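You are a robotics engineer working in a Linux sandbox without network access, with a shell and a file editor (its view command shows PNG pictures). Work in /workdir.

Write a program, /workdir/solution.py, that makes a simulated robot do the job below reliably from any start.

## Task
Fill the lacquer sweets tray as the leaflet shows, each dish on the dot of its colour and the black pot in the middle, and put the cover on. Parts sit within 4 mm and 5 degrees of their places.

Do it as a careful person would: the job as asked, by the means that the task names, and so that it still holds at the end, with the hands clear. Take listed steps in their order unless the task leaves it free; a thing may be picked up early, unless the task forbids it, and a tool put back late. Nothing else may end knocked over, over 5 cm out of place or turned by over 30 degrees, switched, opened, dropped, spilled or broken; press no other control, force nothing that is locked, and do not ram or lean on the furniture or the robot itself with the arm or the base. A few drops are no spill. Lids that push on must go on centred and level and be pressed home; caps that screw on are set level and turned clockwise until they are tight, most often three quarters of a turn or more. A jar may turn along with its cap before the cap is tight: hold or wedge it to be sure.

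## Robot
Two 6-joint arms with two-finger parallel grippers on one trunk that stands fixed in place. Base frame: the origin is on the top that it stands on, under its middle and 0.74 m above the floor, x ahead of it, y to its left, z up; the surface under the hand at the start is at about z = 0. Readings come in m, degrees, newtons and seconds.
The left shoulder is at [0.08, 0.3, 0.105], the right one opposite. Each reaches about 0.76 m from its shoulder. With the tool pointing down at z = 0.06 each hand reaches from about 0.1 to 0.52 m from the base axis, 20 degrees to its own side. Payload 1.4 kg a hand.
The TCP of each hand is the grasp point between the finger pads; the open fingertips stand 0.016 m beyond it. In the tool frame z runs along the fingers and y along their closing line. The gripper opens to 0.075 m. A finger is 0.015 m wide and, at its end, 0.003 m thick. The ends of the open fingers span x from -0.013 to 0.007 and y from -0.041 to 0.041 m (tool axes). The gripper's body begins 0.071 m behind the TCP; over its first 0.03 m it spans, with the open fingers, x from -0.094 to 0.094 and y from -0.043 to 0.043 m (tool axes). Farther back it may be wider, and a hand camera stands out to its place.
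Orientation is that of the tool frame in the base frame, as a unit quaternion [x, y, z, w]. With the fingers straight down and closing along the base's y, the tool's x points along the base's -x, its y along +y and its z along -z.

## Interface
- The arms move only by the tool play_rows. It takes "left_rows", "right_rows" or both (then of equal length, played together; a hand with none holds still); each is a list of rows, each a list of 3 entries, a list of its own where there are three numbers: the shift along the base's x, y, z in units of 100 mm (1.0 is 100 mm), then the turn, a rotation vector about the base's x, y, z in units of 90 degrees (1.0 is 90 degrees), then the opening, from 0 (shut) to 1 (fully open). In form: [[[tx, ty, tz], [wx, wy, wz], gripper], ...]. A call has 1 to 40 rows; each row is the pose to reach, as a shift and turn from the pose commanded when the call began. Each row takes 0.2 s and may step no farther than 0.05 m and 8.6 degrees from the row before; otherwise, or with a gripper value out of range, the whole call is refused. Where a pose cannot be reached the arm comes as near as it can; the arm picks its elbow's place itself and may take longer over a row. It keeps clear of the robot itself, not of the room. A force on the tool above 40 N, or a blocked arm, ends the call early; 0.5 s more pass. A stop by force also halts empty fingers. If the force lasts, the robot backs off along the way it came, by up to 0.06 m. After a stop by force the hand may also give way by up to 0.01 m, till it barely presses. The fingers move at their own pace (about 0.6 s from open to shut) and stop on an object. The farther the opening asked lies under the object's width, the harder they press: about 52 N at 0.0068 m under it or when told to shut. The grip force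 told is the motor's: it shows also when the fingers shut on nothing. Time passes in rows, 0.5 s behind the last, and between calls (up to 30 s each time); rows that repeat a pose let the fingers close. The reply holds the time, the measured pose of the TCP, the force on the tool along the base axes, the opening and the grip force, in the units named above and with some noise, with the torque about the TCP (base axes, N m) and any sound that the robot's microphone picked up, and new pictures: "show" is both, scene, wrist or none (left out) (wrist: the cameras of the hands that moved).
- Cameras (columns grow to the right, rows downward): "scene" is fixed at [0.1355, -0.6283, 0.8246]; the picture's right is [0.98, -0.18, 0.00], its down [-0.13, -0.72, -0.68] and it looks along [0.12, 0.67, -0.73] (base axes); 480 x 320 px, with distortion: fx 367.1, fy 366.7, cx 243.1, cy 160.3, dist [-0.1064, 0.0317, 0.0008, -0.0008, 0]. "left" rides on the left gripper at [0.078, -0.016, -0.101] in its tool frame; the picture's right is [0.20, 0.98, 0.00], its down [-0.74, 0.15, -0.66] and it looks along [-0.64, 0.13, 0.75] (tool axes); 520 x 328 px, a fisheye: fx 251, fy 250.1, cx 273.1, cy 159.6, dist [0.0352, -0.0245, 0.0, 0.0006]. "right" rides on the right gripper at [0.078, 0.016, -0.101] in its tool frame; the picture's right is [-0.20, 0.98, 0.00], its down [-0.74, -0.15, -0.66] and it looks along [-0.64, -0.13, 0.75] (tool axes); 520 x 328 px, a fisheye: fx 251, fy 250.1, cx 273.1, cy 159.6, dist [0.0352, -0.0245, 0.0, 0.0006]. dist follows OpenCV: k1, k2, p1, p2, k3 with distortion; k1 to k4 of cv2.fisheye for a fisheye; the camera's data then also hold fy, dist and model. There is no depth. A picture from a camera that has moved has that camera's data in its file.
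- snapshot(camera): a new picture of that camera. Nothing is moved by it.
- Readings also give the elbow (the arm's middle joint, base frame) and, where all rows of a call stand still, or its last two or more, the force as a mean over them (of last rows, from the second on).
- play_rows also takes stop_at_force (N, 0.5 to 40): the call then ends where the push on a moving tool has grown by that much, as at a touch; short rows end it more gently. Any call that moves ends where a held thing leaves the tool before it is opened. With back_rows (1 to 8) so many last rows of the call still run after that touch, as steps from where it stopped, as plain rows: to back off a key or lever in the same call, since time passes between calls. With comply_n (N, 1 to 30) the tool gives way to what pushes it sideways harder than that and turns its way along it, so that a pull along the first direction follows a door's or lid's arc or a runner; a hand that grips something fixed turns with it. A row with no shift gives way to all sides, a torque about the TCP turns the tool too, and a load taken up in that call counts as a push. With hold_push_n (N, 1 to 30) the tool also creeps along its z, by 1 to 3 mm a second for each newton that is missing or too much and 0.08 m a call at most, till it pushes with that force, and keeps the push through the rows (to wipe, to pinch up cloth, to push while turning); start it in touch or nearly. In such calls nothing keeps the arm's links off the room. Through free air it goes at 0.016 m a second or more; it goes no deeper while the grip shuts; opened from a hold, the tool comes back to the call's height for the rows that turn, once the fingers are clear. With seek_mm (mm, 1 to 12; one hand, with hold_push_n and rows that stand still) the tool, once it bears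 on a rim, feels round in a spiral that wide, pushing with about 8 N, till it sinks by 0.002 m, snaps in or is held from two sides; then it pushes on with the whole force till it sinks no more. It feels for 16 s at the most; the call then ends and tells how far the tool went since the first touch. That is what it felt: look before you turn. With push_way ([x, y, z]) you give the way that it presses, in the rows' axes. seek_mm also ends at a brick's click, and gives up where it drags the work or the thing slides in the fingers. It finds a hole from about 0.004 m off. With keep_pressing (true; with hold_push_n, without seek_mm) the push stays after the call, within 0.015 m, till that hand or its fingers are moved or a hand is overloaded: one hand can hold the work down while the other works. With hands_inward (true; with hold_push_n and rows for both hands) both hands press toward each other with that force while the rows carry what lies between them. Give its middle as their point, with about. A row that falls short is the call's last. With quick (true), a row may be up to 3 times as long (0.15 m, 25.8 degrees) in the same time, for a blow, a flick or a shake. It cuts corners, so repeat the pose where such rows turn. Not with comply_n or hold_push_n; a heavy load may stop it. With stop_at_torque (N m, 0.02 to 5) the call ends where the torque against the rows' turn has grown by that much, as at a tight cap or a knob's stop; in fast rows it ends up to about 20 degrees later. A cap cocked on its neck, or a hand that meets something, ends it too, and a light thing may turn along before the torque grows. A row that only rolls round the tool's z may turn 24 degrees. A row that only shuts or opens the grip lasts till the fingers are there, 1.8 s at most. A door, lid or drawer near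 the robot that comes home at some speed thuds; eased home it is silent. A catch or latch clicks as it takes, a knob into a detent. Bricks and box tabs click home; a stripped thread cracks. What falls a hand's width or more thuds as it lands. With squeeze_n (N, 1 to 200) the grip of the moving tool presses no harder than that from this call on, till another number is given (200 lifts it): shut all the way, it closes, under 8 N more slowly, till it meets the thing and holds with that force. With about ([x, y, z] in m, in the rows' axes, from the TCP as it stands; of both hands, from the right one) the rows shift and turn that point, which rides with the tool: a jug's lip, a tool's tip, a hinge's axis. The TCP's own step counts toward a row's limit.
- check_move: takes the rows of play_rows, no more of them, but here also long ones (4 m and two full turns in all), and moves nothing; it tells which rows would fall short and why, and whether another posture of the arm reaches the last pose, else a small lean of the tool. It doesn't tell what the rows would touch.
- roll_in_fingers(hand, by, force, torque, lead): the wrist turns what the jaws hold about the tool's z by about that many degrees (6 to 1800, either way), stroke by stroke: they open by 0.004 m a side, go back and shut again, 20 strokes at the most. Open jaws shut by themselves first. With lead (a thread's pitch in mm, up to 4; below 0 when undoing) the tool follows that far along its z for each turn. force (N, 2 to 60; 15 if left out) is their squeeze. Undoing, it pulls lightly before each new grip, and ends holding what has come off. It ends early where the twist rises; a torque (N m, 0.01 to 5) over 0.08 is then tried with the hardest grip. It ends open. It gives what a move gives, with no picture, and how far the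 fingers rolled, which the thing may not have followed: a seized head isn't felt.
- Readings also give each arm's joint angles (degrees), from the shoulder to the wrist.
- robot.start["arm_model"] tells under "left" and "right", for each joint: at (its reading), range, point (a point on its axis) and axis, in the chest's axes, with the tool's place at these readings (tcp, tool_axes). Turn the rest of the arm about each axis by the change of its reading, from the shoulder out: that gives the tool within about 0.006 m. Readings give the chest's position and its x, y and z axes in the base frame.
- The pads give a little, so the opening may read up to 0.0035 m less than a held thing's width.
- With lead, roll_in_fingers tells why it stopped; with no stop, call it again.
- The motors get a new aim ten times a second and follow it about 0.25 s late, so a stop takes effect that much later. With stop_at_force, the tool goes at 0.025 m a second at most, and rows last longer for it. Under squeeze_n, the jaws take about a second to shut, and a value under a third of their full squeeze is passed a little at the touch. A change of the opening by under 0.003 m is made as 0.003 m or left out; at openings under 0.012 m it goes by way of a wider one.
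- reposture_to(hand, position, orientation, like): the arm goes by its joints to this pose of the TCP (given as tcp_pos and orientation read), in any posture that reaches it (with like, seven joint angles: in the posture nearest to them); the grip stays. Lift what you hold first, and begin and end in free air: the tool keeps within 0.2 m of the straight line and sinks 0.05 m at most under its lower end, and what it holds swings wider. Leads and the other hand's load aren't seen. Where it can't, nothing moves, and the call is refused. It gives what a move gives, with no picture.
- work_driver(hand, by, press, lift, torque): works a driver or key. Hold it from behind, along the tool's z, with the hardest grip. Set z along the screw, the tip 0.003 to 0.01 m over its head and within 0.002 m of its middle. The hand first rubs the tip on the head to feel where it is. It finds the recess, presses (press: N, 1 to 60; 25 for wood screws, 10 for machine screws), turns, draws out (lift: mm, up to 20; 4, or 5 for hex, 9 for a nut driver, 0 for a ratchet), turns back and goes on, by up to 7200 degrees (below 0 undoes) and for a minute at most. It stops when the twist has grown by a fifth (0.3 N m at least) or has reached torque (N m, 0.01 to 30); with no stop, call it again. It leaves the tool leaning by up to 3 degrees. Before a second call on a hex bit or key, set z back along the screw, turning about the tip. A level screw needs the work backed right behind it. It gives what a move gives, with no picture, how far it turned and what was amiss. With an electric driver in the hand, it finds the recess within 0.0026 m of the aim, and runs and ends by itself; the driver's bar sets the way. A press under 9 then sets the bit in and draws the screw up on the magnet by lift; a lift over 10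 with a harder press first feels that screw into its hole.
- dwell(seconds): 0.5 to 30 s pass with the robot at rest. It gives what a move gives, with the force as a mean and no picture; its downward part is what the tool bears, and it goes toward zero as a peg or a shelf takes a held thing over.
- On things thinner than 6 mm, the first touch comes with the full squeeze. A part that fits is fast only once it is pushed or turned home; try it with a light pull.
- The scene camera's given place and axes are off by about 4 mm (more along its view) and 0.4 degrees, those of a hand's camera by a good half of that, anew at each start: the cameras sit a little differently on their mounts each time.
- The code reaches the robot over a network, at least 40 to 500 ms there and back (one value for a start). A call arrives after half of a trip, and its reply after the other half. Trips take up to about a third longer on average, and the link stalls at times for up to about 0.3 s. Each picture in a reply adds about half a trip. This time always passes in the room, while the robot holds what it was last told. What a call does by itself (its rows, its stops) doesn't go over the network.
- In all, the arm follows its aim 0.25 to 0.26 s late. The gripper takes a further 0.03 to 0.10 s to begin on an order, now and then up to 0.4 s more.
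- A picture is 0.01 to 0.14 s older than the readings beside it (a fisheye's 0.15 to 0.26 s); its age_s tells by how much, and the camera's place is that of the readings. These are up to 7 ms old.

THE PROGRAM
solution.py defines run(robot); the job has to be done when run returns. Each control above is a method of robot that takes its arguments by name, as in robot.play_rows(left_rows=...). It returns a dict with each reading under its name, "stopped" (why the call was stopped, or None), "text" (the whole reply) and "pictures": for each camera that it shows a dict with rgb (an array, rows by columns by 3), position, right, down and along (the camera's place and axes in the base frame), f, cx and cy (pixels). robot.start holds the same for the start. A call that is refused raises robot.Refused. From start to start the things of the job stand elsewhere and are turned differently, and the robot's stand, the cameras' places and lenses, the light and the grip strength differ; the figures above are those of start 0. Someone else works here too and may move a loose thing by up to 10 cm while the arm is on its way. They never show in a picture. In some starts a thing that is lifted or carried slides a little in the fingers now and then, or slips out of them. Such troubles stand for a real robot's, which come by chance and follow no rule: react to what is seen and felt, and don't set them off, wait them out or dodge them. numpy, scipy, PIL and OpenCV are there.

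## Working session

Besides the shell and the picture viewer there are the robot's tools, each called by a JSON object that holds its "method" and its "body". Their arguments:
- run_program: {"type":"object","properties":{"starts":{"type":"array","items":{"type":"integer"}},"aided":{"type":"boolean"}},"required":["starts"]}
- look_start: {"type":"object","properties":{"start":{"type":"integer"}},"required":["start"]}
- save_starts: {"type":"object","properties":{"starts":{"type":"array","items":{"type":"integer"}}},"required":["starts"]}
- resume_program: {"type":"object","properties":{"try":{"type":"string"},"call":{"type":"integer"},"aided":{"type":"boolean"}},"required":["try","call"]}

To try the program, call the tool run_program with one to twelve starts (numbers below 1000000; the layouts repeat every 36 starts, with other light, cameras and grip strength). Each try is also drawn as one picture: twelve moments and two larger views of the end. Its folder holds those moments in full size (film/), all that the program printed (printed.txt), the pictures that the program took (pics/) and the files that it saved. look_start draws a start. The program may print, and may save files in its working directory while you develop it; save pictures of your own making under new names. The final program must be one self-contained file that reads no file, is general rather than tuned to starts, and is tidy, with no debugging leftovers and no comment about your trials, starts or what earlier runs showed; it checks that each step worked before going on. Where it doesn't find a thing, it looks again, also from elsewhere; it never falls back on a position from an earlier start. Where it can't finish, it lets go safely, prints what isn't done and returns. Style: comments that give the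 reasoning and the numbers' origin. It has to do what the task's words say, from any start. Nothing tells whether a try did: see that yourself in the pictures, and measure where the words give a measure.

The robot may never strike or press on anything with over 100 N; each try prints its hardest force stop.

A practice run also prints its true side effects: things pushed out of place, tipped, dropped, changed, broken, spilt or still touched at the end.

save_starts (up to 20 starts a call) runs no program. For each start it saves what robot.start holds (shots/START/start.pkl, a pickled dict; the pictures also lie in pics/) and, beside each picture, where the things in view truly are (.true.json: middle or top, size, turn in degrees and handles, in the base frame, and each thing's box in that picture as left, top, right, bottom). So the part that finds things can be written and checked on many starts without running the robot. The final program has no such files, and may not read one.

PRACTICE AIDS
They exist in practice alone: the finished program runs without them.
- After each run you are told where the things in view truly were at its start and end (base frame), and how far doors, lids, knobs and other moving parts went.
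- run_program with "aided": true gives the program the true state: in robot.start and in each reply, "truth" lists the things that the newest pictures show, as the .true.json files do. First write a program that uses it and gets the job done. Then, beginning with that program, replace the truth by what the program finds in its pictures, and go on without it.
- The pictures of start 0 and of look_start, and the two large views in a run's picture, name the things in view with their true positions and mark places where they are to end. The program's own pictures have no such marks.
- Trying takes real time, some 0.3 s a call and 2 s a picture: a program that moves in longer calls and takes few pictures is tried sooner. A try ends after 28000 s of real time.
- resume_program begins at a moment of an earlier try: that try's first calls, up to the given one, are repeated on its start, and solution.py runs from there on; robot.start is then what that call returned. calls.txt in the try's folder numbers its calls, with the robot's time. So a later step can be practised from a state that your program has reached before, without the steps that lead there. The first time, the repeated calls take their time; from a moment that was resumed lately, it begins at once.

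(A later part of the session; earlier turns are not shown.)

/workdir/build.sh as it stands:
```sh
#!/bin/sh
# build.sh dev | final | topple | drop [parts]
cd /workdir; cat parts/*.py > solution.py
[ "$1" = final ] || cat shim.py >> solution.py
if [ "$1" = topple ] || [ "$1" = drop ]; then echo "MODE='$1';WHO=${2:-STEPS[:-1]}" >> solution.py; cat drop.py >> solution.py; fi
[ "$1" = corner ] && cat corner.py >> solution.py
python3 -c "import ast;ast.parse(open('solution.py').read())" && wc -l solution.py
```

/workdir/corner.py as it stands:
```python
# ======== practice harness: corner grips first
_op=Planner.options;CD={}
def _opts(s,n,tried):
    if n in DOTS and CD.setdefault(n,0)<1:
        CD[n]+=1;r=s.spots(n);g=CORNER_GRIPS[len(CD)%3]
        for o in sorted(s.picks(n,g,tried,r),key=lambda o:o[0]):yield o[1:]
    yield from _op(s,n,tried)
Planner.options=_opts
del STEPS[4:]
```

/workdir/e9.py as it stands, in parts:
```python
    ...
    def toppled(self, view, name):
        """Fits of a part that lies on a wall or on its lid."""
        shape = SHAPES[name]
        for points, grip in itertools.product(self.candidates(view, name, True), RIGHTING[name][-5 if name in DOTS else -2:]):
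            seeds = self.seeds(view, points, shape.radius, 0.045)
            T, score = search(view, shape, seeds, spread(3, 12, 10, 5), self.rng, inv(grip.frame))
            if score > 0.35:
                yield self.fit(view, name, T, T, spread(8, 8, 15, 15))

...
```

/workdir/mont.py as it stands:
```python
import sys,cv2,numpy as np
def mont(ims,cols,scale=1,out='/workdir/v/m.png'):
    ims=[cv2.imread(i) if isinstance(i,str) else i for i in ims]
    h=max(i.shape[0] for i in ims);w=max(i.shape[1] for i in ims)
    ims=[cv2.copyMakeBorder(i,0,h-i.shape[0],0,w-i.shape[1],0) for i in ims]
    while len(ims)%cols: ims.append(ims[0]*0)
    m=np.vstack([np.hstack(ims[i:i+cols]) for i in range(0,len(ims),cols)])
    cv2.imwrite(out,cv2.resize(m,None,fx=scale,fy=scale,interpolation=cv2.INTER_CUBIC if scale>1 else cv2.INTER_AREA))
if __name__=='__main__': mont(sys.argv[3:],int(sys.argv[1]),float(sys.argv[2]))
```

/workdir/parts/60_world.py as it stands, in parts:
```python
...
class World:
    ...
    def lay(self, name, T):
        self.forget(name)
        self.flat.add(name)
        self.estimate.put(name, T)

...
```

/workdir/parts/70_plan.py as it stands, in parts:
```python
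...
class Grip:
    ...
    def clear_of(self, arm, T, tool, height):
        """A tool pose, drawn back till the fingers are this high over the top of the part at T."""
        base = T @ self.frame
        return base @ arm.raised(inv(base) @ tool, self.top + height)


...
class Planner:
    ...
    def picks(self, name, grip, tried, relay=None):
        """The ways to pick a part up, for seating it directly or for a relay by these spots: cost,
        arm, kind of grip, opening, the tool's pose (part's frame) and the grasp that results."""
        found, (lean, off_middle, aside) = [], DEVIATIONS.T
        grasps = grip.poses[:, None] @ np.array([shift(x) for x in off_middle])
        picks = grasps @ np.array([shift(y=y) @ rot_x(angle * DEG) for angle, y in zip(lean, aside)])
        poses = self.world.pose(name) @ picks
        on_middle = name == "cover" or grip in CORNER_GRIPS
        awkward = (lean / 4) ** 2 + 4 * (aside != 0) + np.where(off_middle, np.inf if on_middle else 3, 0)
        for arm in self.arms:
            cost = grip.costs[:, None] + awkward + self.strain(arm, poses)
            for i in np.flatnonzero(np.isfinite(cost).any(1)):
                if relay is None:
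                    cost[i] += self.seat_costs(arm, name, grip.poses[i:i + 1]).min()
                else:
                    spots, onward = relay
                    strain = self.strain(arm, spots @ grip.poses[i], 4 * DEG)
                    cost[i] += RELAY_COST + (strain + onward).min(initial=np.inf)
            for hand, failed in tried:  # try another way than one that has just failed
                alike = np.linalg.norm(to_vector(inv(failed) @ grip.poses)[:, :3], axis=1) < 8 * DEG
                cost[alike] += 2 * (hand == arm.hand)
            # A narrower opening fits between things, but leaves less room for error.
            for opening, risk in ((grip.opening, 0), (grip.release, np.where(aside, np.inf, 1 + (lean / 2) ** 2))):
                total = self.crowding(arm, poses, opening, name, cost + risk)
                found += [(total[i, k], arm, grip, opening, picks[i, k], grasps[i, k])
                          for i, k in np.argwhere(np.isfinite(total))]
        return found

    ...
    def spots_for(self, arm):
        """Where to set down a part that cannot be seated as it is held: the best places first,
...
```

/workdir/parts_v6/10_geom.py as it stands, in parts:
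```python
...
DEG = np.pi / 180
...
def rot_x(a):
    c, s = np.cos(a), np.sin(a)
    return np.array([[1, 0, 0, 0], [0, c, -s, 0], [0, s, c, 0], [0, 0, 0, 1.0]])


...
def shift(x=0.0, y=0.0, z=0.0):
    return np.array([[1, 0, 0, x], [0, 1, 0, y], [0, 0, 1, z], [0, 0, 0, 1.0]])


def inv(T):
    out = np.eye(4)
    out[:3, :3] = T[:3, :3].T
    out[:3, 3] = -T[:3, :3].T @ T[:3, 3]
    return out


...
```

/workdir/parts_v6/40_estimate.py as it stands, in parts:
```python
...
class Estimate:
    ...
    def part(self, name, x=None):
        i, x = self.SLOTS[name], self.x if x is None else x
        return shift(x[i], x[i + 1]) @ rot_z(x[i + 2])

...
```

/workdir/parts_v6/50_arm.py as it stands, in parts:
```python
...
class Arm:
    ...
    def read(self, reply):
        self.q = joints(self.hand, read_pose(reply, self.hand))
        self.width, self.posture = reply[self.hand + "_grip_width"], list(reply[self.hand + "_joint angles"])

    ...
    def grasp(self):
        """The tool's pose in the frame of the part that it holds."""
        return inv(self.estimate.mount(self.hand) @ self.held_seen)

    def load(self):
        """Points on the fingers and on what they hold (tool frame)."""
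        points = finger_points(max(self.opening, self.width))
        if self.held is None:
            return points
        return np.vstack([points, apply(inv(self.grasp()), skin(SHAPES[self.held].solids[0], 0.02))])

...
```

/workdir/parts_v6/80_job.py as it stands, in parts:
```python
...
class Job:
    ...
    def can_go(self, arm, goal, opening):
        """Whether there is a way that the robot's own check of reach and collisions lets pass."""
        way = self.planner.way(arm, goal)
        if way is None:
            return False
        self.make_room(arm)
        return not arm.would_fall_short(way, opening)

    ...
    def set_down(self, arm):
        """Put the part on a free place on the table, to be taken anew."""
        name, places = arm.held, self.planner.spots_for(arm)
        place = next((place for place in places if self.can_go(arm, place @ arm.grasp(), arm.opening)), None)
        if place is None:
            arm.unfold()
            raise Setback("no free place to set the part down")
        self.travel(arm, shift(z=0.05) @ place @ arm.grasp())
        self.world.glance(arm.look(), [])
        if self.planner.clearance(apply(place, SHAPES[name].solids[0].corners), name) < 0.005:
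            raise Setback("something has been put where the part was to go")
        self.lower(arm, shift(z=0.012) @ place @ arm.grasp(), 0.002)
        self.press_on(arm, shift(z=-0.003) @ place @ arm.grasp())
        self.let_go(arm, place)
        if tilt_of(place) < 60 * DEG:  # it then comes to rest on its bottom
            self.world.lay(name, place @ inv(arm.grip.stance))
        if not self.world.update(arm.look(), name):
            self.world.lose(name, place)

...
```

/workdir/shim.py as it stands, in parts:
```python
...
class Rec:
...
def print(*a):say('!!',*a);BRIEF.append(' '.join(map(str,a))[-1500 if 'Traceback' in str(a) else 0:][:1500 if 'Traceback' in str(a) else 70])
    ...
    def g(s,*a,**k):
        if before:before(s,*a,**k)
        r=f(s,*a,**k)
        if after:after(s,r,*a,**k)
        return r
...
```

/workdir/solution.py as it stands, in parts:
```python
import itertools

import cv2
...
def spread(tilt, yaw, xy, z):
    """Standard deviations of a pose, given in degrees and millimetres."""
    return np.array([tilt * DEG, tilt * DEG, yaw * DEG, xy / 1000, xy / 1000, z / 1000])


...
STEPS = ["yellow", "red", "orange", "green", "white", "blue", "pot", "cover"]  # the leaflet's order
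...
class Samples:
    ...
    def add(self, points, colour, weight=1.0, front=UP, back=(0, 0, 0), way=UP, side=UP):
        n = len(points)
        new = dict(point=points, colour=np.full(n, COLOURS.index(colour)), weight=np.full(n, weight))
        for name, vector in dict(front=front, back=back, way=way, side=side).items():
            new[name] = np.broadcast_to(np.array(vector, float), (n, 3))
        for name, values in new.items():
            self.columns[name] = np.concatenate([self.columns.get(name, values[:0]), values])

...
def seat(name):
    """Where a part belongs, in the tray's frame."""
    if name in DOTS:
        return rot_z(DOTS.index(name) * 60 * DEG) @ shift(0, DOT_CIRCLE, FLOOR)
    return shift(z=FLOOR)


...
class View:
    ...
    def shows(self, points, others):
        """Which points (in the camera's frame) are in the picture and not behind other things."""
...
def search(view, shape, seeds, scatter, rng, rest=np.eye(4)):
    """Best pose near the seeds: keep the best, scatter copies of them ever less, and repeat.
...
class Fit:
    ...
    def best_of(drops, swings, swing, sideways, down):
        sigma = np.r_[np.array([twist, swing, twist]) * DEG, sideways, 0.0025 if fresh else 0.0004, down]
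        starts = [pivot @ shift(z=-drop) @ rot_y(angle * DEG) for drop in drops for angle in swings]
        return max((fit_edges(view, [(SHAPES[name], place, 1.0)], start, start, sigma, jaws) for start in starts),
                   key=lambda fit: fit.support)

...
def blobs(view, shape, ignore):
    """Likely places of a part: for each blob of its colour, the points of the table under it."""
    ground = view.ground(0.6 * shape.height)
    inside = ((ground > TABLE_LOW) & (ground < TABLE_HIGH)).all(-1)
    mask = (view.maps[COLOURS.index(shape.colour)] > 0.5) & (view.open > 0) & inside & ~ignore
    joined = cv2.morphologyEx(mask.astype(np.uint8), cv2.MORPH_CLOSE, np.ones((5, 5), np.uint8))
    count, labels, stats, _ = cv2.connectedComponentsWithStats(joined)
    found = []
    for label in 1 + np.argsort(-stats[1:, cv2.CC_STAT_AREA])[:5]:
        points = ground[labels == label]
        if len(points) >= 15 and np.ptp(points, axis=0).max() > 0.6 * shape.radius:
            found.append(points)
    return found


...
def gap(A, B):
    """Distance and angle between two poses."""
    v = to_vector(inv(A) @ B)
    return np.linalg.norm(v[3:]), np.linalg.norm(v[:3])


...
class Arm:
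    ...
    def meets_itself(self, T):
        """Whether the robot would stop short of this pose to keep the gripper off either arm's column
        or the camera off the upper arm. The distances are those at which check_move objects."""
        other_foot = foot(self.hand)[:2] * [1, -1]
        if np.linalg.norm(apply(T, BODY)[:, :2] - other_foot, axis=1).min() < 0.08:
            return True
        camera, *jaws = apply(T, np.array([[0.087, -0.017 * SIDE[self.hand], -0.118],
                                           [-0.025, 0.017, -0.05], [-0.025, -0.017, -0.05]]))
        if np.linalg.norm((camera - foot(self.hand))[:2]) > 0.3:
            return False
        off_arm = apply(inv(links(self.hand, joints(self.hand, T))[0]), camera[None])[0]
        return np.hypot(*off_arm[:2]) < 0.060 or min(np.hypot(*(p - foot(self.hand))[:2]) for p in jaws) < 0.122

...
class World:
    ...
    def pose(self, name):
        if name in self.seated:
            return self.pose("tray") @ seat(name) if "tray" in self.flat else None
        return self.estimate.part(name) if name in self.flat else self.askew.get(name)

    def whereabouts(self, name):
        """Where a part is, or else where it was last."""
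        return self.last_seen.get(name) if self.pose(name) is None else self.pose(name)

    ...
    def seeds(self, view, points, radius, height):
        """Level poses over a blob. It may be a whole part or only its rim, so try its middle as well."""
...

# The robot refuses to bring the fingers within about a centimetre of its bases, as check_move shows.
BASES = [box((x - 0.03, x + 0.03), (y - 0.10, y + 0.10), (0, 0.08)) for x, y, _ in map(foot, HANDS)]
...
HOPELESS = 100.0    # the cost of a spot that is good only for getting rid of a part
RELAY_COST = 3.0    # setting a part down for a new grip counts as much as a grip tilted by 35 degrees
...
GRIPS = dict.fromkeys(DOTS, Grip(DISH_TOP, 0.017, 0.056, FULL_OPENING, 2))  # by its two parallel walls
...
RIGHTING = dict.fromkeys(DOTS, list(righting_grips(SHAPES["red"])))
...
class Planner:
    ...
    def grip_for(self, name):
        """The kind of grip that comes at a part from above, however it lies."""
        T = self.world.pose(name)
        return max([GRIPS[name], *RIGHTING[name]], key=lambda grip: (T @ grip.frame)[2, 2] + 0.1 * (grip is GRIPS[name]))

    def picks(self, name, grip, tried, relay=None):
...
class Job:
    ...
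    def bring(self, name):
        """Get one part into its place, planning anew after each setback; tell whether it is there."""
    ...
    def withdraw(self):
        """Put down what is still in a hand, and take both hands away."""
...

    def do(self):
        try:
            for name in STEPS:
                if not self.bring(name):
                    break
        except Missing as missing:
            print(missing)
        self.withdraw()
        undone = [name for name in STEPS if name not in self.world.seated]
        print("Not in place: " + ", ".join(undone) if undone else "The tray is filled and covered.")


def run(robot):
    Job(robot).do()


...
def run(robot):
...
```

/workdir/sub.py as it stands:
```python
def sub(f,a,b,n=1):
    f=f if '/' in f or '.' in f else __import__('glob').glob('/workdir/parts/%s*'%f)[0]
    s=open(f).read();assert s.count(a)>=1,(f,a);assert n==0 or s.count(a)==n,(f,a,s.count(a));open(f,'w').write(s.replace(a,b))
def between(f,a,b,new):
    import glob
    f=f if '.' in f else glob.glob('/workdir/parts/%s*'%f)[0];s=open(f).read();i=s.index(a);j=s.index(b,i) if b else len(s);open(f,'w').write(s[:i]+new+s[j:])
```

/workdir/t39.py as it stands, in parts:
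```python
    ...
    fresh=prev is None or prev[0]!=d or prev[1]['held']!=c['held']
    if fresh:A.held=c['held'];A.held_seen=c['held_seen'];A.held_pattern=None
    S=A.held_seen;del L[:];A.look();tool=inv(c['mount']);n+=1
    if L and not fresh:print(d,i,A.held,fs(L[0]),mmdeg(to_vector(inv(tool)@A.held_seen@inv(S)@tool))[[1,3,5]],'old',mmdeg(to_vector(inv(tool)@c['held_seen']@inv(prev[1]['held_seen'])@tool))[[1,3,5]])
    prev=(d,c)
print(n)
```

View /workdir/v/a.png

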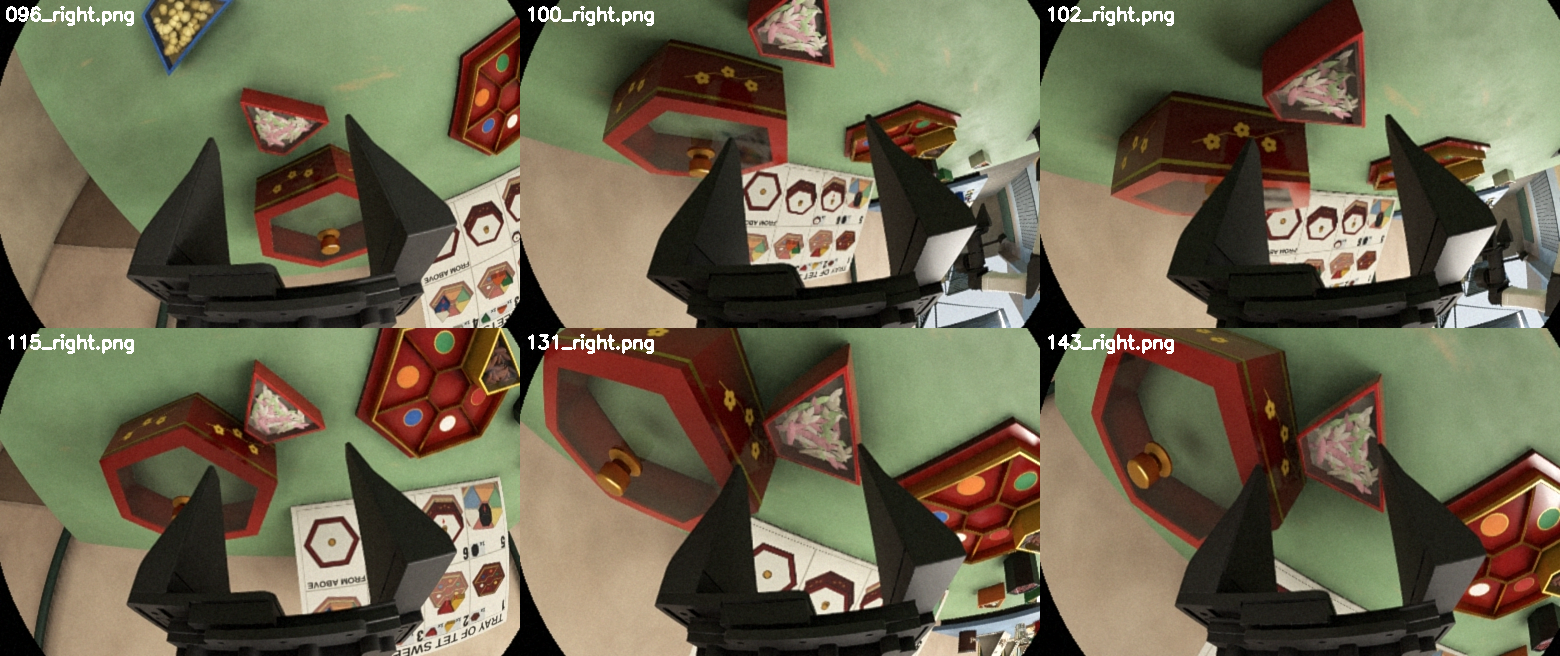

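```bash
cd /workdir && cp -r parts parts_v7 && cat sub.py && cat t13.py && cat > e12.py <<'E'
from sub import *
sub('70','''        picks = grasps @ np.array([shift(y=y) @ rot_x(angle * DEG) for angle, y in zip(lean, aside)])
''','''        # The hand leans about a point near its fingertips, so that both stay equally clear of the part.
        picks = grasps @ np.array([shift(0, y, 0.012) @ rot_x(angle * DEG) @ shift(z=-0.012)
                                   for angle, y in zip(lean, aside)])
''')
sub('70','''            for opening, risk in ((grip.opening, 0), (grip.release, np.where(aside, np.inf, 1 + (lean / 2) ** 2))):
''','''            narrow = np.where((aside != 0) | (np.abs(lean) > 5), np.inf, 1 + (lean / 2) ** 2)
            for opening, risk in ((grip.opening, 0), (grip.release, narrow)):
''')
sub('80','''        name, places = arm.held, self.planner.spots_for(arm)
        place = next((place for place in places if self.can_go(arm, place @ arm.grasp(), arm.opening)), None)
        if place is None:
''','''        name, grip = arm.held, arm.grip
        for place in self.planner.spots_for(arm):
            there = place @ arm.grasp()
            if self.can_go(arm, there, 0) and self.can_go(arm, grip.clear_of(arm, place, there, 0.035), grip.release):
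                break
        else:
''')
sub('80','self.world.lay(name, place @ inv(arm.grip.stance))','self.world.lay(name, place @ inv(grip.stance))')
E
python3 e12.py && ./build.sh dev
```

```text
def sub(f,a,b,n=1):
    f=f if '/' in f or '.' in f else __import__('glob').glob('/workdir/parts/%s*'%f)[0]
    s=open(f).read();assert s.count(a)>=1,(f,a);assert n==0 or s.count(a)==n,(f,a,s.count(a));open(f,'w').write(s.replace(a,b))
def between(f,a,b,new):
    import glob
    f=f if '.' in f else glob.glob('/workdir/parts/%s*'%f)[0];s=open(f).read();i=s.index(a);j=s.index(b,i) if b else len(s);open(f,'w').write(s[:i]+new+s[j:])
# planner dry run on the true layouts
exec(open('dev.py').read())
import json
class Fake:
    def __init__(s,st):s.start=st
    def check_move(s,**k):return {'text':''}
def truth(i):
    d={}
    for f in glob.glob('shots/%d/pics/*.true.json'%i): d.update(tposes(json.load(open(f))['things']))
    return d
def setup(i,rng=None):
    st=pickle.load(open('shots/%d/start.pkl'%i,'rb'));rb=Fake(st);tp=truth(i)
    est=Estimate(st);arms=[Arm(rb,h,est) for h in HANDS];w=World(est)
    for n,T in tp.items():
        if n=='leaflet': w.askew[n]=T@shift(y=-.0965)
        else: w.lay(n,T)
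    if rng is not None:
        for k in (0,18): est.x[k:k+6]=rng.normal(size=6)*est.STEADY
    return w,arms,Planner(w,arms)
def goto(pl,arm,T):
    way=pl.way(arm,T)
    if way is None:raise Setback('no way')
    arm.q=arm.estimate.readings(arm.hand,way[-1]);return way
def dry(w,arms,pl):
    out=''
    for n in STEPS:
        if w.pose(n) is None: out+=' ?'+n;continue
        out+=' |'
        for k in range(4):
            try:
                _,arm,grip,_,pick,g=next(o for o in pl.options(n,[],True) if pl.way(o[1],w.pose(n)@o[4]) is not None);P=w.pose(n)
                goto(pl,arm,arm.raised(P@pick,max(EMPTY_FLOOR,GRIPS[n].top+.035)));arm.q=arm.estimate.readings(arm.hand,arm.within_reach([shift(z=.03)@P@pick])[0])
                arm.held=n;arm.grip=grip;out+='C'*(grip in CORNER_GRIPS);arm.held_seen=inv(arm.estimate.mount(arm.hand))@inv(g);w.forget(n)
                out+=' %s%d'%(arm.hand[0],round(to_vector(rot_z(-yaw_of(g@DOWN))@g@DOWN)[1]/DEG))+('L%d'%round(gap(pick,g)[1]/DEG) if gap(pick,g)[1]>.01 else '')
                c=pl.seat_costs(arm,n,g[None],2)[0]+(0 if grip is GRIPS[n] else np.inf)
                S=w.pose('tray')@seat(n)@SHAPES[n].symmetries[c.argmin()] if np.isfinite(c.min()) else next(pl.spots_for(arm))
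                way=goto(pl,arm,shift(z=.06)@S@g);lean=max(tilt_of(T@inv(g)) for T in way)/DEG
                if lean>20: out+='(%d)'%lean
                arm.held=None
                if np.isfinite(c.min()): w.seated.add(n);break
                w.lay(n,S)
            except Setback as e:
                out+=' FAIL %s: %s'%(n,e);w.forget(n)
                for a in arms:a.held=None
                break
    return out
if __name__=='__main__':
  for i in (map(int,sys.argv[1:]) if sys.argv[1:] else range(36)):
    t0=time.time();o=dry(*setup(i));print('%2d %2.0fs'%(i,time.time()-t0),o,flush=True)
2055 solution.py
```

```bash
cd /workdir && python3 - <<'E'
import pickle,numpy as np
exec(open('dev.py').read())
log=pickle.load(open('runs/027_start19/log.pkl','rb'))
for i in (331,332,336,337,338,339,340,341):
    n,k,r=log[i]
    print(i,n,[(a,str(b)[:260]) for a,b in r.items() if 'reach' in a or 'short' in a or a=='stopped'],r.get('left_joint angles'),r.get('left_tcp_pos'))
E
timeout 550 python3 t13.py $(seq 0 35) 2>&1 | tail -40
```

```text
331 check_move [('stopped', 'None'), ('every row is in reach', '')] None None
332 play_rows [('stopped', 'None')] [89.4, -19.0, 0.0, 148.9, 29.6, 147.3, -21.0] [0.2103, 0.1269, 0.0879]
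336 play_rows [('stopped', 'None')] [88.8, -9.3, 0.0, 156.9, 10.6, 148.3, -22.7] [0.2141, 0.1266, 0.0395]
337 play_rows [('stopped', 'None'), ('left hand out of reach, approached as far as the arm can', "row 4 (row 4: the arm would meet the robot's body; short by 0.004 m and 0.0 degrees)")] [98.7, -8.8, 0.0, 150.7, 34.3, 149.6, -2.4] [0.1808, 0.135, 0.051]
338 play_rows [('stopped', 'None'), ('left hand out of reach, approached as far as the arm can', "row 1 (row 1: the arm would meet the robot's body; short by 0.023 m and 0.0 degrees)")] [98.8, -8.9, 0.0, 150.4, 35.0, 149.6, -2.0] [0.1804, 0.1352, 0.0523]
339 play_rows [('stopped', 'None'), ('left hand out of reach, approached as far as the arm can', "row 1 (row 1: the arm would meet the robot's body; short by 0.007 m and 0.0 degrees)")] [98.2, -8.7, 0.0, 146.0, 36.9, 149.9, -3.1] [0.1805, 0.1189, 0.0672]
340 play_rows [('stopped', 'None')] [-42.3, 17.2, 0.0, 78.5, 81.4, 87.5, -3.5] [0.2968, 0.5093, 0.1501]
341 reposture_to [('stopped', 'None')] [-42.3, 16.9, 0.0, 79.1, 81.3, 87.3, -3.2] [0.296, 0.5075, 0.1497]
 0  6s  | l5 l0 | l0 | l0 | l0 | l0 | r10L5 | l-20 | r-20
 1  8s  | l-15 | l0 | l0 l0 | l0 l0 ?white | l0 | l0 | r10 l0
 2 10s  | l-30 | l0 | l10 | l-15 l0 | l0 | l-5L5 | l0 | r-10 l5
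 3  5s  | l-5 | l-10 | l0 l0 | l0 | l15 | r5L5 | r-15 | r5(20)
 4  4s  | l0 | l0 | l0 | l0 | l0 | r0 | l0 | r-20
 5  8s  | l0 | l0 | l-10 | l0 l-5 | l-10 | r-25 | l-10 | r0 l5
 6  6s  | r0 | l-10 | l-35 | l0 r-10 | l5 | r0 l-15 | r10 | r-15
 7  7s  | l0 | l20 | l5L5 | l0 | l0 | l-10 | l5 | r5 l0
 8  7s  | l5 | l-5 | l-5 l0 | l-5 | l-10L10 | l-10 | l10 | r0 l5
 9  9s  | l0 | l0 l0 | l0 | l0 | l5 | r0 l0 | l-25 | r0 l5
10  8s  | l-5 | l-15 l0 | l35L5 | l0 | l0 | r5 | l-15 | r0 l5
11  4s  | l0 | l0 | l5 l0 | l10L5 | l-5L5 | l0 | l0 | l10L5
12  4s  | l0 | l-15 | l-10 | l0 | l5 | r0 | l0 | r-10
13  5s  | r-5 | r0 | r5 | l0 | l5 r0 | r0 | r5 | r0
14  5s  | l0 | l-5 | l0 r-10 | l-10 | l-15 | r0 r-20 | l-15 | r-25
15  4s  | r10 | r-15 | r-5 | l-35 r0 | r-5 | r0 | r-20 | r5
16  7s  | l-5 l-5 | l-15 | r0 | l0 | l0 r-5 | r25 r0 | l30 | r10
17  4s  | r0 | l0 | l25 | l-20 | l0 | r0 l-10 | l10(22) | r15
18  3s  | l-15 | l0 ?orange | l0 | l0 | r20 | l-10 | r-15
19  5s  | r0 | r0 | l0 r5 | l0 r-5 | l0 | r-10 | l-35 | r5(20)
20  6s  | r-5 | r0 r0 | r-5 | r-5 | r0 | r0 r0 | l5 r0 | r5
21  6s  | r-20 | l-10L5 | l0 | l0 | l-10 r-5 | r20 | l5 | r-10
22  5s  | r5 | l0 l-10 | l0 l0 | l-5 | r5 | r0 | l0 | r0
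23 10s  | l0 l0 | l0L5 | l-5 l0 | l0 | l15L5 | l-5 | l-25 | r0 l5
24  5s  | r0 | l-25 r10(24) | r0 | l5 | l0 r0 | r0 | r15(25) | r0
25  5s  | r10 | l-5 | r-10 | l0 l-5 | l-5 | r0 | l-10 | r0
26  7s  | l0 | l0 | l0 | l10 l0 | l-5 ?blue | l-10 | r5 l5(20)
27  7s  | r5 r0 | r0 | r0 | l0 r0 | l-20 | r0 r0 | r-20 | r0
28  4s  | r-15 | l0 r-5 | l-10 | l-25 | l-15 | r5 l0 | l-20 | r-15
29  5s  | r0 | r5 | r-5 | l0L5 | l0 r0 | r10 | l-20 | r10(30)
30  4s  | l-10 | l-10 | l0 l0 | l-10 | l10 | r0 | r-25 | r-10
31  5s  | r0 | l0 l-10 | r-20 | l-5 | r0 | r0 r0 | l-25 | r0
32  5s  | r0 | l5 | l0 | l-5 | l0 | r0 | l0 | r0
33  4s  | r0 r-15 | l-25 | l-5 | l-15 | r5 | r-5 | l-15 | r10
34  3s  | l-5 | l-10 | l-25 | l-10 | l-25 | r5 r-15 | l-25 | r-20
35  3s  | r20(20) | l0 r15 | r-15 | l5 | r-10 | r-5 | l-25 | r15
```

```bash
cd /workdir && awk 'length>118 {print FILENAME": "FNR": "length": "$0}' parts/*.py; ./build.sh final; python3 -m pyflakes solution.py 2>&1 | head; python3 - <<'E'
import ast,re,collections
s=open('solution.py').read();t=ast.parse(s)
names=set()
for n in ast.walk(t):
    if isinstance(n,(ast.FunctionDef,ast.ClassDef)):names.add(n.name)
    if isinstance(n,ast.Name) and isinstance(n.ctx,ast.Store):names.add(n.id)
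    if isinstance(n,ast.Attribute) and isinstance(n.ctx,ast.Store):names.add(n.attr)
    if isinstance(n,ast.arg):names.add(n.arg)
c=collections.Counter(re.findall(r'\w+',s))
print('used once:',[n for n in names if c[n]<2])
# unused locals / args
for f in ast.walk(t):
    if isinstance(f,ast.FunctionDef):
        st={n.id for n in ast.walk(f) if isinstance(n,ast.Name) and isinstance(n.ctx,ast.Store)}|{a.arg for a in f.args.args}
        ld={n.id for n in ast.walk(f) if isinstance(n,ast.Name) and isinstance(n.ctx,ast.Load)}
        u=st-ld-{'_','self'}
        if u:print(f.name,u)
E
grep -n -i -E 'start [0-9]|trial|truth|debug|earlier run|open\(' solution.py
```

```text
parts/30_vision.py: 66: 119:             return np.stack([x * gain * self.focus[0] + self.centre[0], y * gain * self.focus[1] + self.centre[1]], -1)
parts/30_vision.py: 300: 125:     best = best_of([0], [0], 1.2, 0.0015, 0.0015) if fresh else best_of([0.001, 0.005, 0.009, 0.013], [0], 2.5, 0.001, 0.003)
parts/60_world.py: 103: 123:         if "tray" not in self.flat or not placed and gap(self.pose("tray") @ seat(name), self.whereabouts(name))[0] > 0.06:
parts/60_world.py: 161: 122:             T, score = search(view, shape, self.seeds(view, points, shape.radius, 0.045), spread(10, 12, 10, 8), self.rng)
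parts/70_plan.py: 150: 119:         return np.r_[spots @ grip.stance, lying], np.r_[onward, onward + 2 * RELAY_COST + np.minimum(regrip, HOPELESS)]
parts/70_plan.py: 155: 121:         return max([GRIPS[name], *RIGHTING[name]], key=lambda grip: (T @ grip.frame)[2, 2] + 0.1 * (grip is GRIPS[name]))
1960 solution.py
python3.13: No module named pyflakes
used once: ['run', '__getitem__']
blobs {'count'}
```

```bash
cd /workdir && cat > e13.py <<'E'
from sub import *
sub('10','import itertools\n','''"""Fill the lacquer sweets tray in the leaflet's order and put its cover on.

The hand cameras look over the table, and a model of each part is fitted to the edges in their
pictures. The joint readings are off by some degrees, so the same fits also calibrate the arms.
A part is looked at again before it is gripped, measured in the fingers, lowered into its place
while it and the tray show in one picture, and checked there after it is let go. Where no grip
reaches both a part and its place, it is set down on the way and taken anew. After any setback
(a part has been moved, has slipped or has toppled) the job looks again and plans anew.
"""

import itertools
''')
sub('30','''            return np.stack([x * gain * self.focus[0] + self.centre[0], y * gain * self.focus[1] + self.centre[1]], -1)
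''','''            return np.stack([x * gain, y * gain], -1) * self.focus + self.centre
''')
sub('30','''    best = best_of([0], [0], 1.2, 0.0015, 0.0015) if fresh else best_of([0.001, 0.005, 0.009, 0.013], [0], 2.5, 0.001, 0.003)
''','''    if fresh:
        best = best_of([0], [0], 1.2, 0.0015, 0.0015)
    else:
        best = best_of([0.001, 0.005, 0.009, 0.013], [0], 2.5, 0.001, 0.003)
''')
sub('30','count, labels, stats, _ =','_, labels, stats, _ =')
sub('60','''        if "tray" not in self.flat or not placed and gap(self.pose("tray") @ seat(name), self.whereabouts(name))[0] > 0.06:
            return False
''','''        if "tray" not in self.flat:
            return False
        if not placed and gap(self.pose("tray") @ seat(name), self.whereabouts(name))[0] > 0.06:
            return False
''')
sub('60','''            T, score = search(view, shape, self.seeds(view, points, shape.radius, 0.045), spread(10, 12, 10, 8), self.rng)
''','''            seeds = self.seeds(view, points, shape.radius, 0.045)
            T, score = search(view, shape, seeds, spread(10, 12, 10, 8), self.rng)
''')
sub('70','''        return np.r_[spots @ grip.stance, lying], np.r_[onward, onward + 2 * RELAY_COST + np.minimum(regrip, HOPELESS)]
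''','''        detour = 2 * RELAY_COST + np.minimum(regrip, HOPELESS)
        return np.r_[spots @ grip.stance, lying], np.r_[onward, onward + detour]
''')
sub('70','''        T = self.world.pose(name)
        return max([GRIPS[name], *RIGHTING[name]], key=lambda grip: (T @ grip.frame)[2, 2] + 0.1 * (grip is GRIPS[name]))
''','''        T, usual = self.world.pose(name), GRIPS[name]
        return max([usual, *RIGHTING[name]], key=lambda grip: (T @ grip.frame)[2, 2] + 0.1 * (grip is usual))
''')
sub('70','# The robot refuses to bring the fingers within about a centimetre of its bases, as check_move shows.','# The robot refuses to bring the fingers within about a centimetre of its bases.')
sub('50','''or the camera off the upper arm. The distances are those at which check_move objects."""''','''or the camera off the upper arm. The distances are the margins that check_move keeps."""''')
between('80','    def do(self):','def run(robot)','''    def do(self):
        try:
            for name in STEPS:
                if not self.bring(name):
                    break
        except Missing as missing:
            print(missing)
        finally:
            self.withdraw()
        undone = [name for name in STEPS if name not in self.world.seated]
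        print("Not in place: " + ", ".join(undone) if undone else "The tray is filled and covered.")


''')
E
python3 e13.py && ./build.sh final && tail -c 200 solution.py | cat -A | tail -8; python3 - <<'E'
import re
s=open('/workdir/solution.py').read()
print([s[m.start()-60:m.end()+40] for m in re.finditer(r'\n\n\n\n',s)])
for m in re.finditer(r'\n(\n*)# -{20,} (.*)\n(\n*)',s):print(len(m.group(1)),m.group(2),len(m.group(3)))
E
./build.sh dev; timeout 300 python3 t13.py 0 8 | tail -3; ./build.sh final
```

```text
1978 solution.py
 = [name for name in STEPS if name not in self.world.seated]$
        print("Not in place: " + ", ".join(undone) if undone else "The tray is filled and covered.")$
$
$
def run(robot):$
    Job(robot).do()$
[]
1 geometry 0
2 the arms 0
2 the parts 0
2 seeing 1
2 where things truly are 2
2 moving 1
2 keeping track of the parts 2
2 planning 1
0 the job 1
2073 solution.py
 0  6s  | l5 l0 | l0 | l0 | l0 | l0 | r10L5 | l-20 | r-20
 8  8s  | l5 | l-5 | l-5 l0 | l-5 | l-10L10 | l-10 | l10 | r0 l5
1978 solution.py
```

```bash
cd /workdir && python3 - <<'E'
f='parts/70_plan.py';s=open(f).read().rstrip('\n')+'\n\n\n';open(f,'w').write(s)
E
./build.sh final && cp solution.py sol_final_1.py && md5sum solution.py
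```

```text
1980 solution.py
74771fabaa911326beaad13410c63e10  solution.py
```

{"method": "run_program", "body": {"starts": [1001,1007,1013,1019,1025,1031]}}

```text
start 1001: the program ran to its end; ended at 485 s after 305 calls; force stops 0; side effects: none; picture: runs/028_start1001/film.png
truly, at the start (base frame, m): lacquer sweets tray middle [0.364, -0.111, 0.012], turned -91.0 degrees; red sweets dish middle [0.151, -0.02, 0.018], turned -165.0 degrees; yellow sweets dish middle [0.164, -0.15, 0.018], turned 69.0 degrees; green sweets dish middle [0.148, 0.158, 0.018], turned -117.0 degrees; orange sweets dish middle [0.526, -0.184, 0.018], turned 80.0 degrees; blue sweets dish middle [0.236, -0.331, 0.018], turned 34.0 degrees; white sweets dish middle [0.422, 0.204, 0.018], turned -135.0 degrees; melon seed pot middle [0.272, 0.241, 0.028], turned 98.0 degrees; lacquer cover middle [0.515, -0.489, 0.045], turned -175.0 degrees; leaflet middle [0.721, -0.064, 0.133], turned -82.0 degrees
truly, at the end (base frame, m): lacquer sweets tray middle [0.363, -0.111, 0.012], turned -91.0 degrees; red sweets dish middle [0.421, -0.112, 0.026], turned -91.0 degrees; yellow sweets dish middle [0.393, -0.06, 0.026], turned -31.0 degrees; green sweets dish middle [0.335, -0.061, 0.026], turned 30.0 degrees; orange sweets dish middle [0.304, -0.112, 0.026], turned 89.0 degrees; blue sweets dish middle [0.333, -0.161, 0.026], turned 149.0 degrees; white sweets dish middle [0.391, -0.161, 0.026], turned -151.0 degrees; melon seed pot middle [0.364, -0.112, 0.036], turned -29.0 degrees; lacquer cover middle [0.364, -0.112, 0.053], turned 30.0 degrees
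yellow: the yellow has moved
The tray is filled and covered.

start 1007: the program ran to its end; ended at 496 s after 308 calls; force stops 0; side effects: none; picture: runs/028_start1007/film.png
truly, at the start (base frame, m): lacquer sweets tray middle [0.459, -0.045, 0.012], turned -90.0 degrees; red sweets dish middle [0.397, 0.319, 0.018], turned 67.0 degrees; yellow sweets dish middle [0.268, -0.238, 0.018], turned 105.0 degrees; green sweets dish middle [0.26, 0.35, 0.018], turned 143.0 degrees; orange sweets dish middle [0.321, 0.138, 0.018], turned 4.0 degrees; blue sweets dish middle [0.287, -0.425, 0.018], turned -145.0 degrees; white sweets dish middle [0.167, 0.093, 0.018], turned -66.0 degrees; melon seed pot middle [0.482, 0.167, 0.028], turned -171.0 degrees; lacquer cover middle [0.475, -0.359, 0.045], turned 98.0 degrees; leaflet middle [0.725, 0.087, 0.133], turned -96.0 degrees
truly, at the end (base frame, m): lacquer sweets tray middle [0.459, -0.045, 0.012], turned -90.0 degrees; red sweets dish middle [0.518, -0.044, 0.026], turned -90.0 degrees; yellow sweets dish middle [0.487, 0.007, 0.026], turned -30.0 degrees; green sweets dish middle [0.431, 0.006, 0.026], turned 31.0 degrees; orange sweets dish middle [0.401, -0.046, 0.026], turned 91.0 degrees; blue sweets dish middle [0.429, -0.096, 0.026], turned 150.0 degrees; white sweets dish middle [0.488, -0.095, 0.026], turned -150.0 degrees; melon seed pot middle [0.459, -0.045, 0.036], turned -151.0 degrees; lacquer cover middle [0.458, -0.044, 0.053], turned 150.0 degrees
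red: the red has moved
red: the place cannot be reached with this grip
The tray is filled and covered.

start 1013: the program ran to its end; ended at 441 s after 266 calls; force stops 0; side effects: none; picture: runs/028_start1013/film.png
truly, at the start (base frame, m): lacquer sweets tray middle [0.424, 0.071, 0.012], turned -1.0 degrees; red sweets dish middle [0.35, 0.252, 0.018], turned 82.0 degrees; yellow sweets dish middle [0.217, -0.026, 0.018], turned -135.0 degrees; green sweets dish middle [0.451, 0.369, 0.018], turned 20.0 degrees; orange sweets dish middle [0.128, 0.105, 0.018], turned 168.0 degrees; blue sweets dish middle [0.284, -0.165, 0.018], turned -109.0 degrees; white sweets dish middle [0.227, 0.238, 0.018], turned -66.0 degrees; melon seed pot middle [0.466, 0.265, 0.028], turned 63.0 degrees; lacquer cover middle [0.486, -0.206, 0.045], turned -94.0 degrees; leaflet middle [0.71, 0.081, 0.133], turned -89.0 degrees
truly, at the end (base frame, m): lacquer sweets tray middle [0.424, 0.071, 0.012], turned -1.0 degrees; red sweets dish middle [0.426, 0.13, 0.026], turned -1.0 degrees; yellow sweets dish middle [0.375, 0.1, 0.026], turned 60.0 degrees; green sweets dish middle [0.374, 0.044, 0.026], turned 119.0 degrees; orange sweets dish middle [0.423, 0.013, 0.026], turned 179.0 degrees; blue sweets dish middle [0.475, 0.041, 0.026], turned -122.0 degrees; white sweets dish middle [0.475, 0.101, 0.026], turned -61.0 degrees; melon seed pot middle [0.424, 0.072, 0.036], turned 118.0 degrees; lacquer cover middle [0.425, 0.072, 0.053], turned -1.0 degrees
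blue: the blue has moved
The tray is filled and covered.

start 1019: the program ran to its end; ended at 633 s after 347 calls; force stops 0; side effects: none; picture: runs/028_start1019/film.png
truly, at the start (base frame, m): lacquer sweets tray middle [0.423, 0.205, 0.012], turned 8.0 degrees; red sweets dish middle [0.279, 0.539, 0.018], turned 132.0 degrees; yellow sweets dish middle [0.23, 0.214, 0.018], turned 69.0 degrees; green sweets dish middle [0.518, 0.543, 0.018], turned -31.0 degrees; orange sweets dish middle [0.208, 0.369, 0.018], turned 4.0 degrees; blue sweets dish middle [0.116, 0.053, 0.018], turned -113.0 degrees; white sweets dish middle [0.095, 0.474, 0.018], turned -1.0 degrees; melon seed pot middle [0.456, 0.432, 0.028], turned -155.0 degrees; lacquer cover middle [0.436, -0.077, 0.045], turned -79.0 degrees
truly, at the end (base frame, m): lacquer sweets tray middle [0.423, 0.205, 0.012], turned 8.0 degrees; red sweets dish middle [0.414, 0.262, 0.026], turned 9.0 degrees; yellow sweets dish middle [0.369, 0.226, 0.026], turned 69.0 degrees; green sweets dish middle [0.377, 0.169, 0.026], turned 129.0 degrees; orange sweets dish middle [0.43, 0.147, 0.026], turned -172.0 degrees; blue sweets dish middle [0.477, 0.184, 0.026], turned -111.0 degrees; white sweets dish middle [0.468, 0.242, 0.026], turned -51.0 degrees; melon seed pot middle [0.423, 0.206, 0.036], turned 128.0 degrees; lacquer cover middle [0.423, 0.205, 0.053], turned -52.0 degrees
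orange: it slipped out of the fingers
orange: it slipped out of the fingers
pot: it slipped out of the fingers
The tray is filled and covered.

start 1025: the program ran to its end; ended at 557 s after 311 calls; force stops 0; side effects: none; picture: runs/028_start1025/film.png
truly, at the start (base frame, m): lacquer sweets tray middle [0.426, 0.025, 0.012], turned 71.0 degrees; red sweets dish middle [0.172, -0.111, 0.018], turned 91.0 degrees; yellow sweets dish middle [0.226, -0.263, 0.018], turned -17.0 degrees; green sweets dish middle [0.303, 0.369, 0.018], turned -170.0 degrees; orange sweets dish middle [0.18, 0.018, 0.018], turned 95.0 degrees; blue sweets dish middle [0.217, -0.406, 0.018], turned 173.0 degrees; white sweets dish middle [0.205, 0.175, 0.018], turned -163.0 degrees; melon seed pot middle [0.524, 0.292, 0.028], turned -43.0 degrees; lacquer cover middle [0.46, -0.327, 0.045], turned -92.0 degrees; leaflet middle [0.692, -0.103, 0.133], turned -93.0 degrees
truly, at the end (base frame, m): lacquer sweets tray middle [0.426, 0.025, 0.012], turned 71.0 degrees; red sweets dish middle [0.371, 0.045, 0.026], turned 71.0 degrees; yellow sweets dish middle [0.383, -0.015, 0.026], turned 131.0 degrees; green sweets dish middle [0.437, -0.033, 0.026], turned -168.0 degrees; orange sweets dish middle [0.481, 0.004, 0.026], turned -109.0 degrees; blue sweets dish middle [0.469, 0.062, 0.026], turned -48.0 degrees; white sweets dish middle [0.415, 0.081, 0.026], turned 12.0 degrees; melon seed pot middle [0.426, 0.024, 0.036], turned 131.0 degrees; lacquer cover middle [0.426, 0.023, 0.053], turned -169.0 degrees
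The tray is filled and covered.

start 1031: the program ran to its end; ended at 470 s after 312 calls; force stops 0; side effects: none; picture: runs/028_start1031/film.png
truly, at the start (base frame, m): lacquer sweets tray middle [0.369, 0.101, 0.012], turned -89.0 degrees; red sweets dish middle [0.135, 0.143, 0.018], turned -123.0 degrees; yellow sweets dish middle [0.163, -0.003, 0.018], turned 56.0 degrees; green sweets dish middle [0.359, 0.41, 0.018], turned -48.0 degrees; orange sweets dish middle [0.515, 0.312, 0.018], turned 14.0 degrees; blue sweets dish middle [0.202, -0.147, 0.018], turned 111.0 degrees; white sweets dish middle [0.086, 0.465, 0.018], turned 12.0 degrees; melon seed pot middle [0.549, 0.07, 0.028], turned 49.0 degrees; lacquer cover middle [0.393, -0.288, 0.045], turned 71.0 degrees; leaflet middle [0.738, 0.144, 0.133], turned -92.0 degrees
truly, at the end (base frame, m): lacquer sweets tray middle [0.369, 0.101, 0.012], turned -89.0 degrees; red sweets dish middle [0.427, 0.102, 0.026], turned -88.0 degrees; yellow sweets dish middle [0.397, 0.152, 0.026], turned -28.0 degrees; green sweets dish middle [0.338, 0.15, 0.026], turned 32.0 degrees; orange sweets dish middle [0.311, 0.1, 0.026], turned 91.0 degrees; blue sweets dish middle [0.34, 0.05, 0.026], turned 151.0 degrees; white sweets dish middle [0.399, 0.051, 0.026], turned -148.0 degrees; melon seed pot middle [0.369, 0.101, 0.036], turned -29.0 degrees; lacquer cover middle [0.369, 0.101, 0.053], turned -29.0 degrees
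The tray is filled and covered.
```

```bash
cd /workdir && ls runs/028_start1019 runs/028_start1019/film; cat > measure.py <<'E'
# end places (x, y, z, turn) in the order tray red yellow green orange blue white pot cover
import sys,numpy as np
for line in sys.stdin:
    if not line.strip():continue
    name,rest=line.split(':');v=np.array(rest.replace(',',' ').replace(';',' ').split(),float).reshape(9,4)
    tx,ty,_,ta=v[0];d=[];a=[];z=[]
    for k,(x,y,h,t) in enumerate(v[1:]):
        if k<6:
            b=np.radians(ta+60*k+90);g=(tx+.0582*np.cos(b),ty+.0582*np.sin(b));a.append((t-ta-60*k+180)%360-180);z.append(h-.026)
        else:g=(tx,ty);a.append((t-ta+30)%60-30);z.append(h-(.036,.053)[k-6])
        d.append(np.hypot(x-g[0],y-g[1]))
    print(name,'worst offset %.1f mm, turn %.0f deg, height %.0f mm'%(1e3*max(d),np.abs(a).max(),1e3*np.abs(z).max()))
E
cat > ends.txt <<'E'
1001: .363 -.111 .012 -91; .421 -.112 .026 -91; .393 -.06 .026 -31; .335 -.061 .026 30; .304 -.112 .026 89; .333 -.161 .026 149; .391 -.161 .026 -151; .364 -.112 .036 -29; .364 -.112 .053 30
1007: .459 -.045 .012 -90; .518 -.044 .026 -90; .487 .007 .026 -30; .431 .006 .026 31; .401 -.046 .026 91; .429 -.096 .026 150; .488 -.095 .026 -150; .459 -.045 .036 -151; .458 -.044 .053 150
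1013: .424 .071 .012 -1; .426 .13 .026 -1; .375 .1 .026 60; .374 .044 .026 119; .423 .013 .026 179; .475 .041 .026 -122; .475 .101 .026 -61; .424 .072 .036 118; .425 .072 .053 -1
1019: .423 .205 .012 8; .414 .262 .026 9; .369 .226 .026 69; .377 .169 .026 129; .43 .147 .026 -172; .477 .184 .026 -111; .468 .242 .026 -51; .423 .206 .036 128; .423 .205 .053 -52
1025: .426 .025 .012 71; .371 .045 .026 71; .383 -.015 .026 131; .437 -.033 .026 -168; .481 .004 .026 -109; .469 .062 .026 -48; .415 .081 .026 12; .426 .024 .036 131; .426 .023 .053 -169
1031: .369 .101 .012 -89; .427 .102 .026 -88; .397 .152 .026 -28; .338 .15 .026 32; .311 .1 .026 91; .34 .05 .026 151; .399 .051 .026 -148; .369 .101 .036 -29; .369 .101 .053 -29
E
python3 measure.py < ends.txt
```

```text
runs/028_start1019:
calls.txt
film
film.png
pics
printed.txt
solution.py

runs/028_start1019/film:
00_0s.png
01_25s.png
02_50s.png
03_100s.png
04_128s.png
05_159s.png
06_201s.png
07_255s.png
08_318s.png
09_422s.png
10_522s.png
11_633s.png
1001 worst offset 2.2 mm, turn 2 deg, height 0 mm
1007 worst offset 1.9 mm, turn 1 deg, height 0 mm
1013 worst offset 1.8 mm, turn 1 deg, height 0 mm
1019 worst offset 1.5 mm, turn 1 deg, height 0 mm
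1025 worst offset 2.1 mm, turn 1 deg, height 0 mm
1031 worst offset 1.4 mm, turn 1 deg, height 0 mm
```

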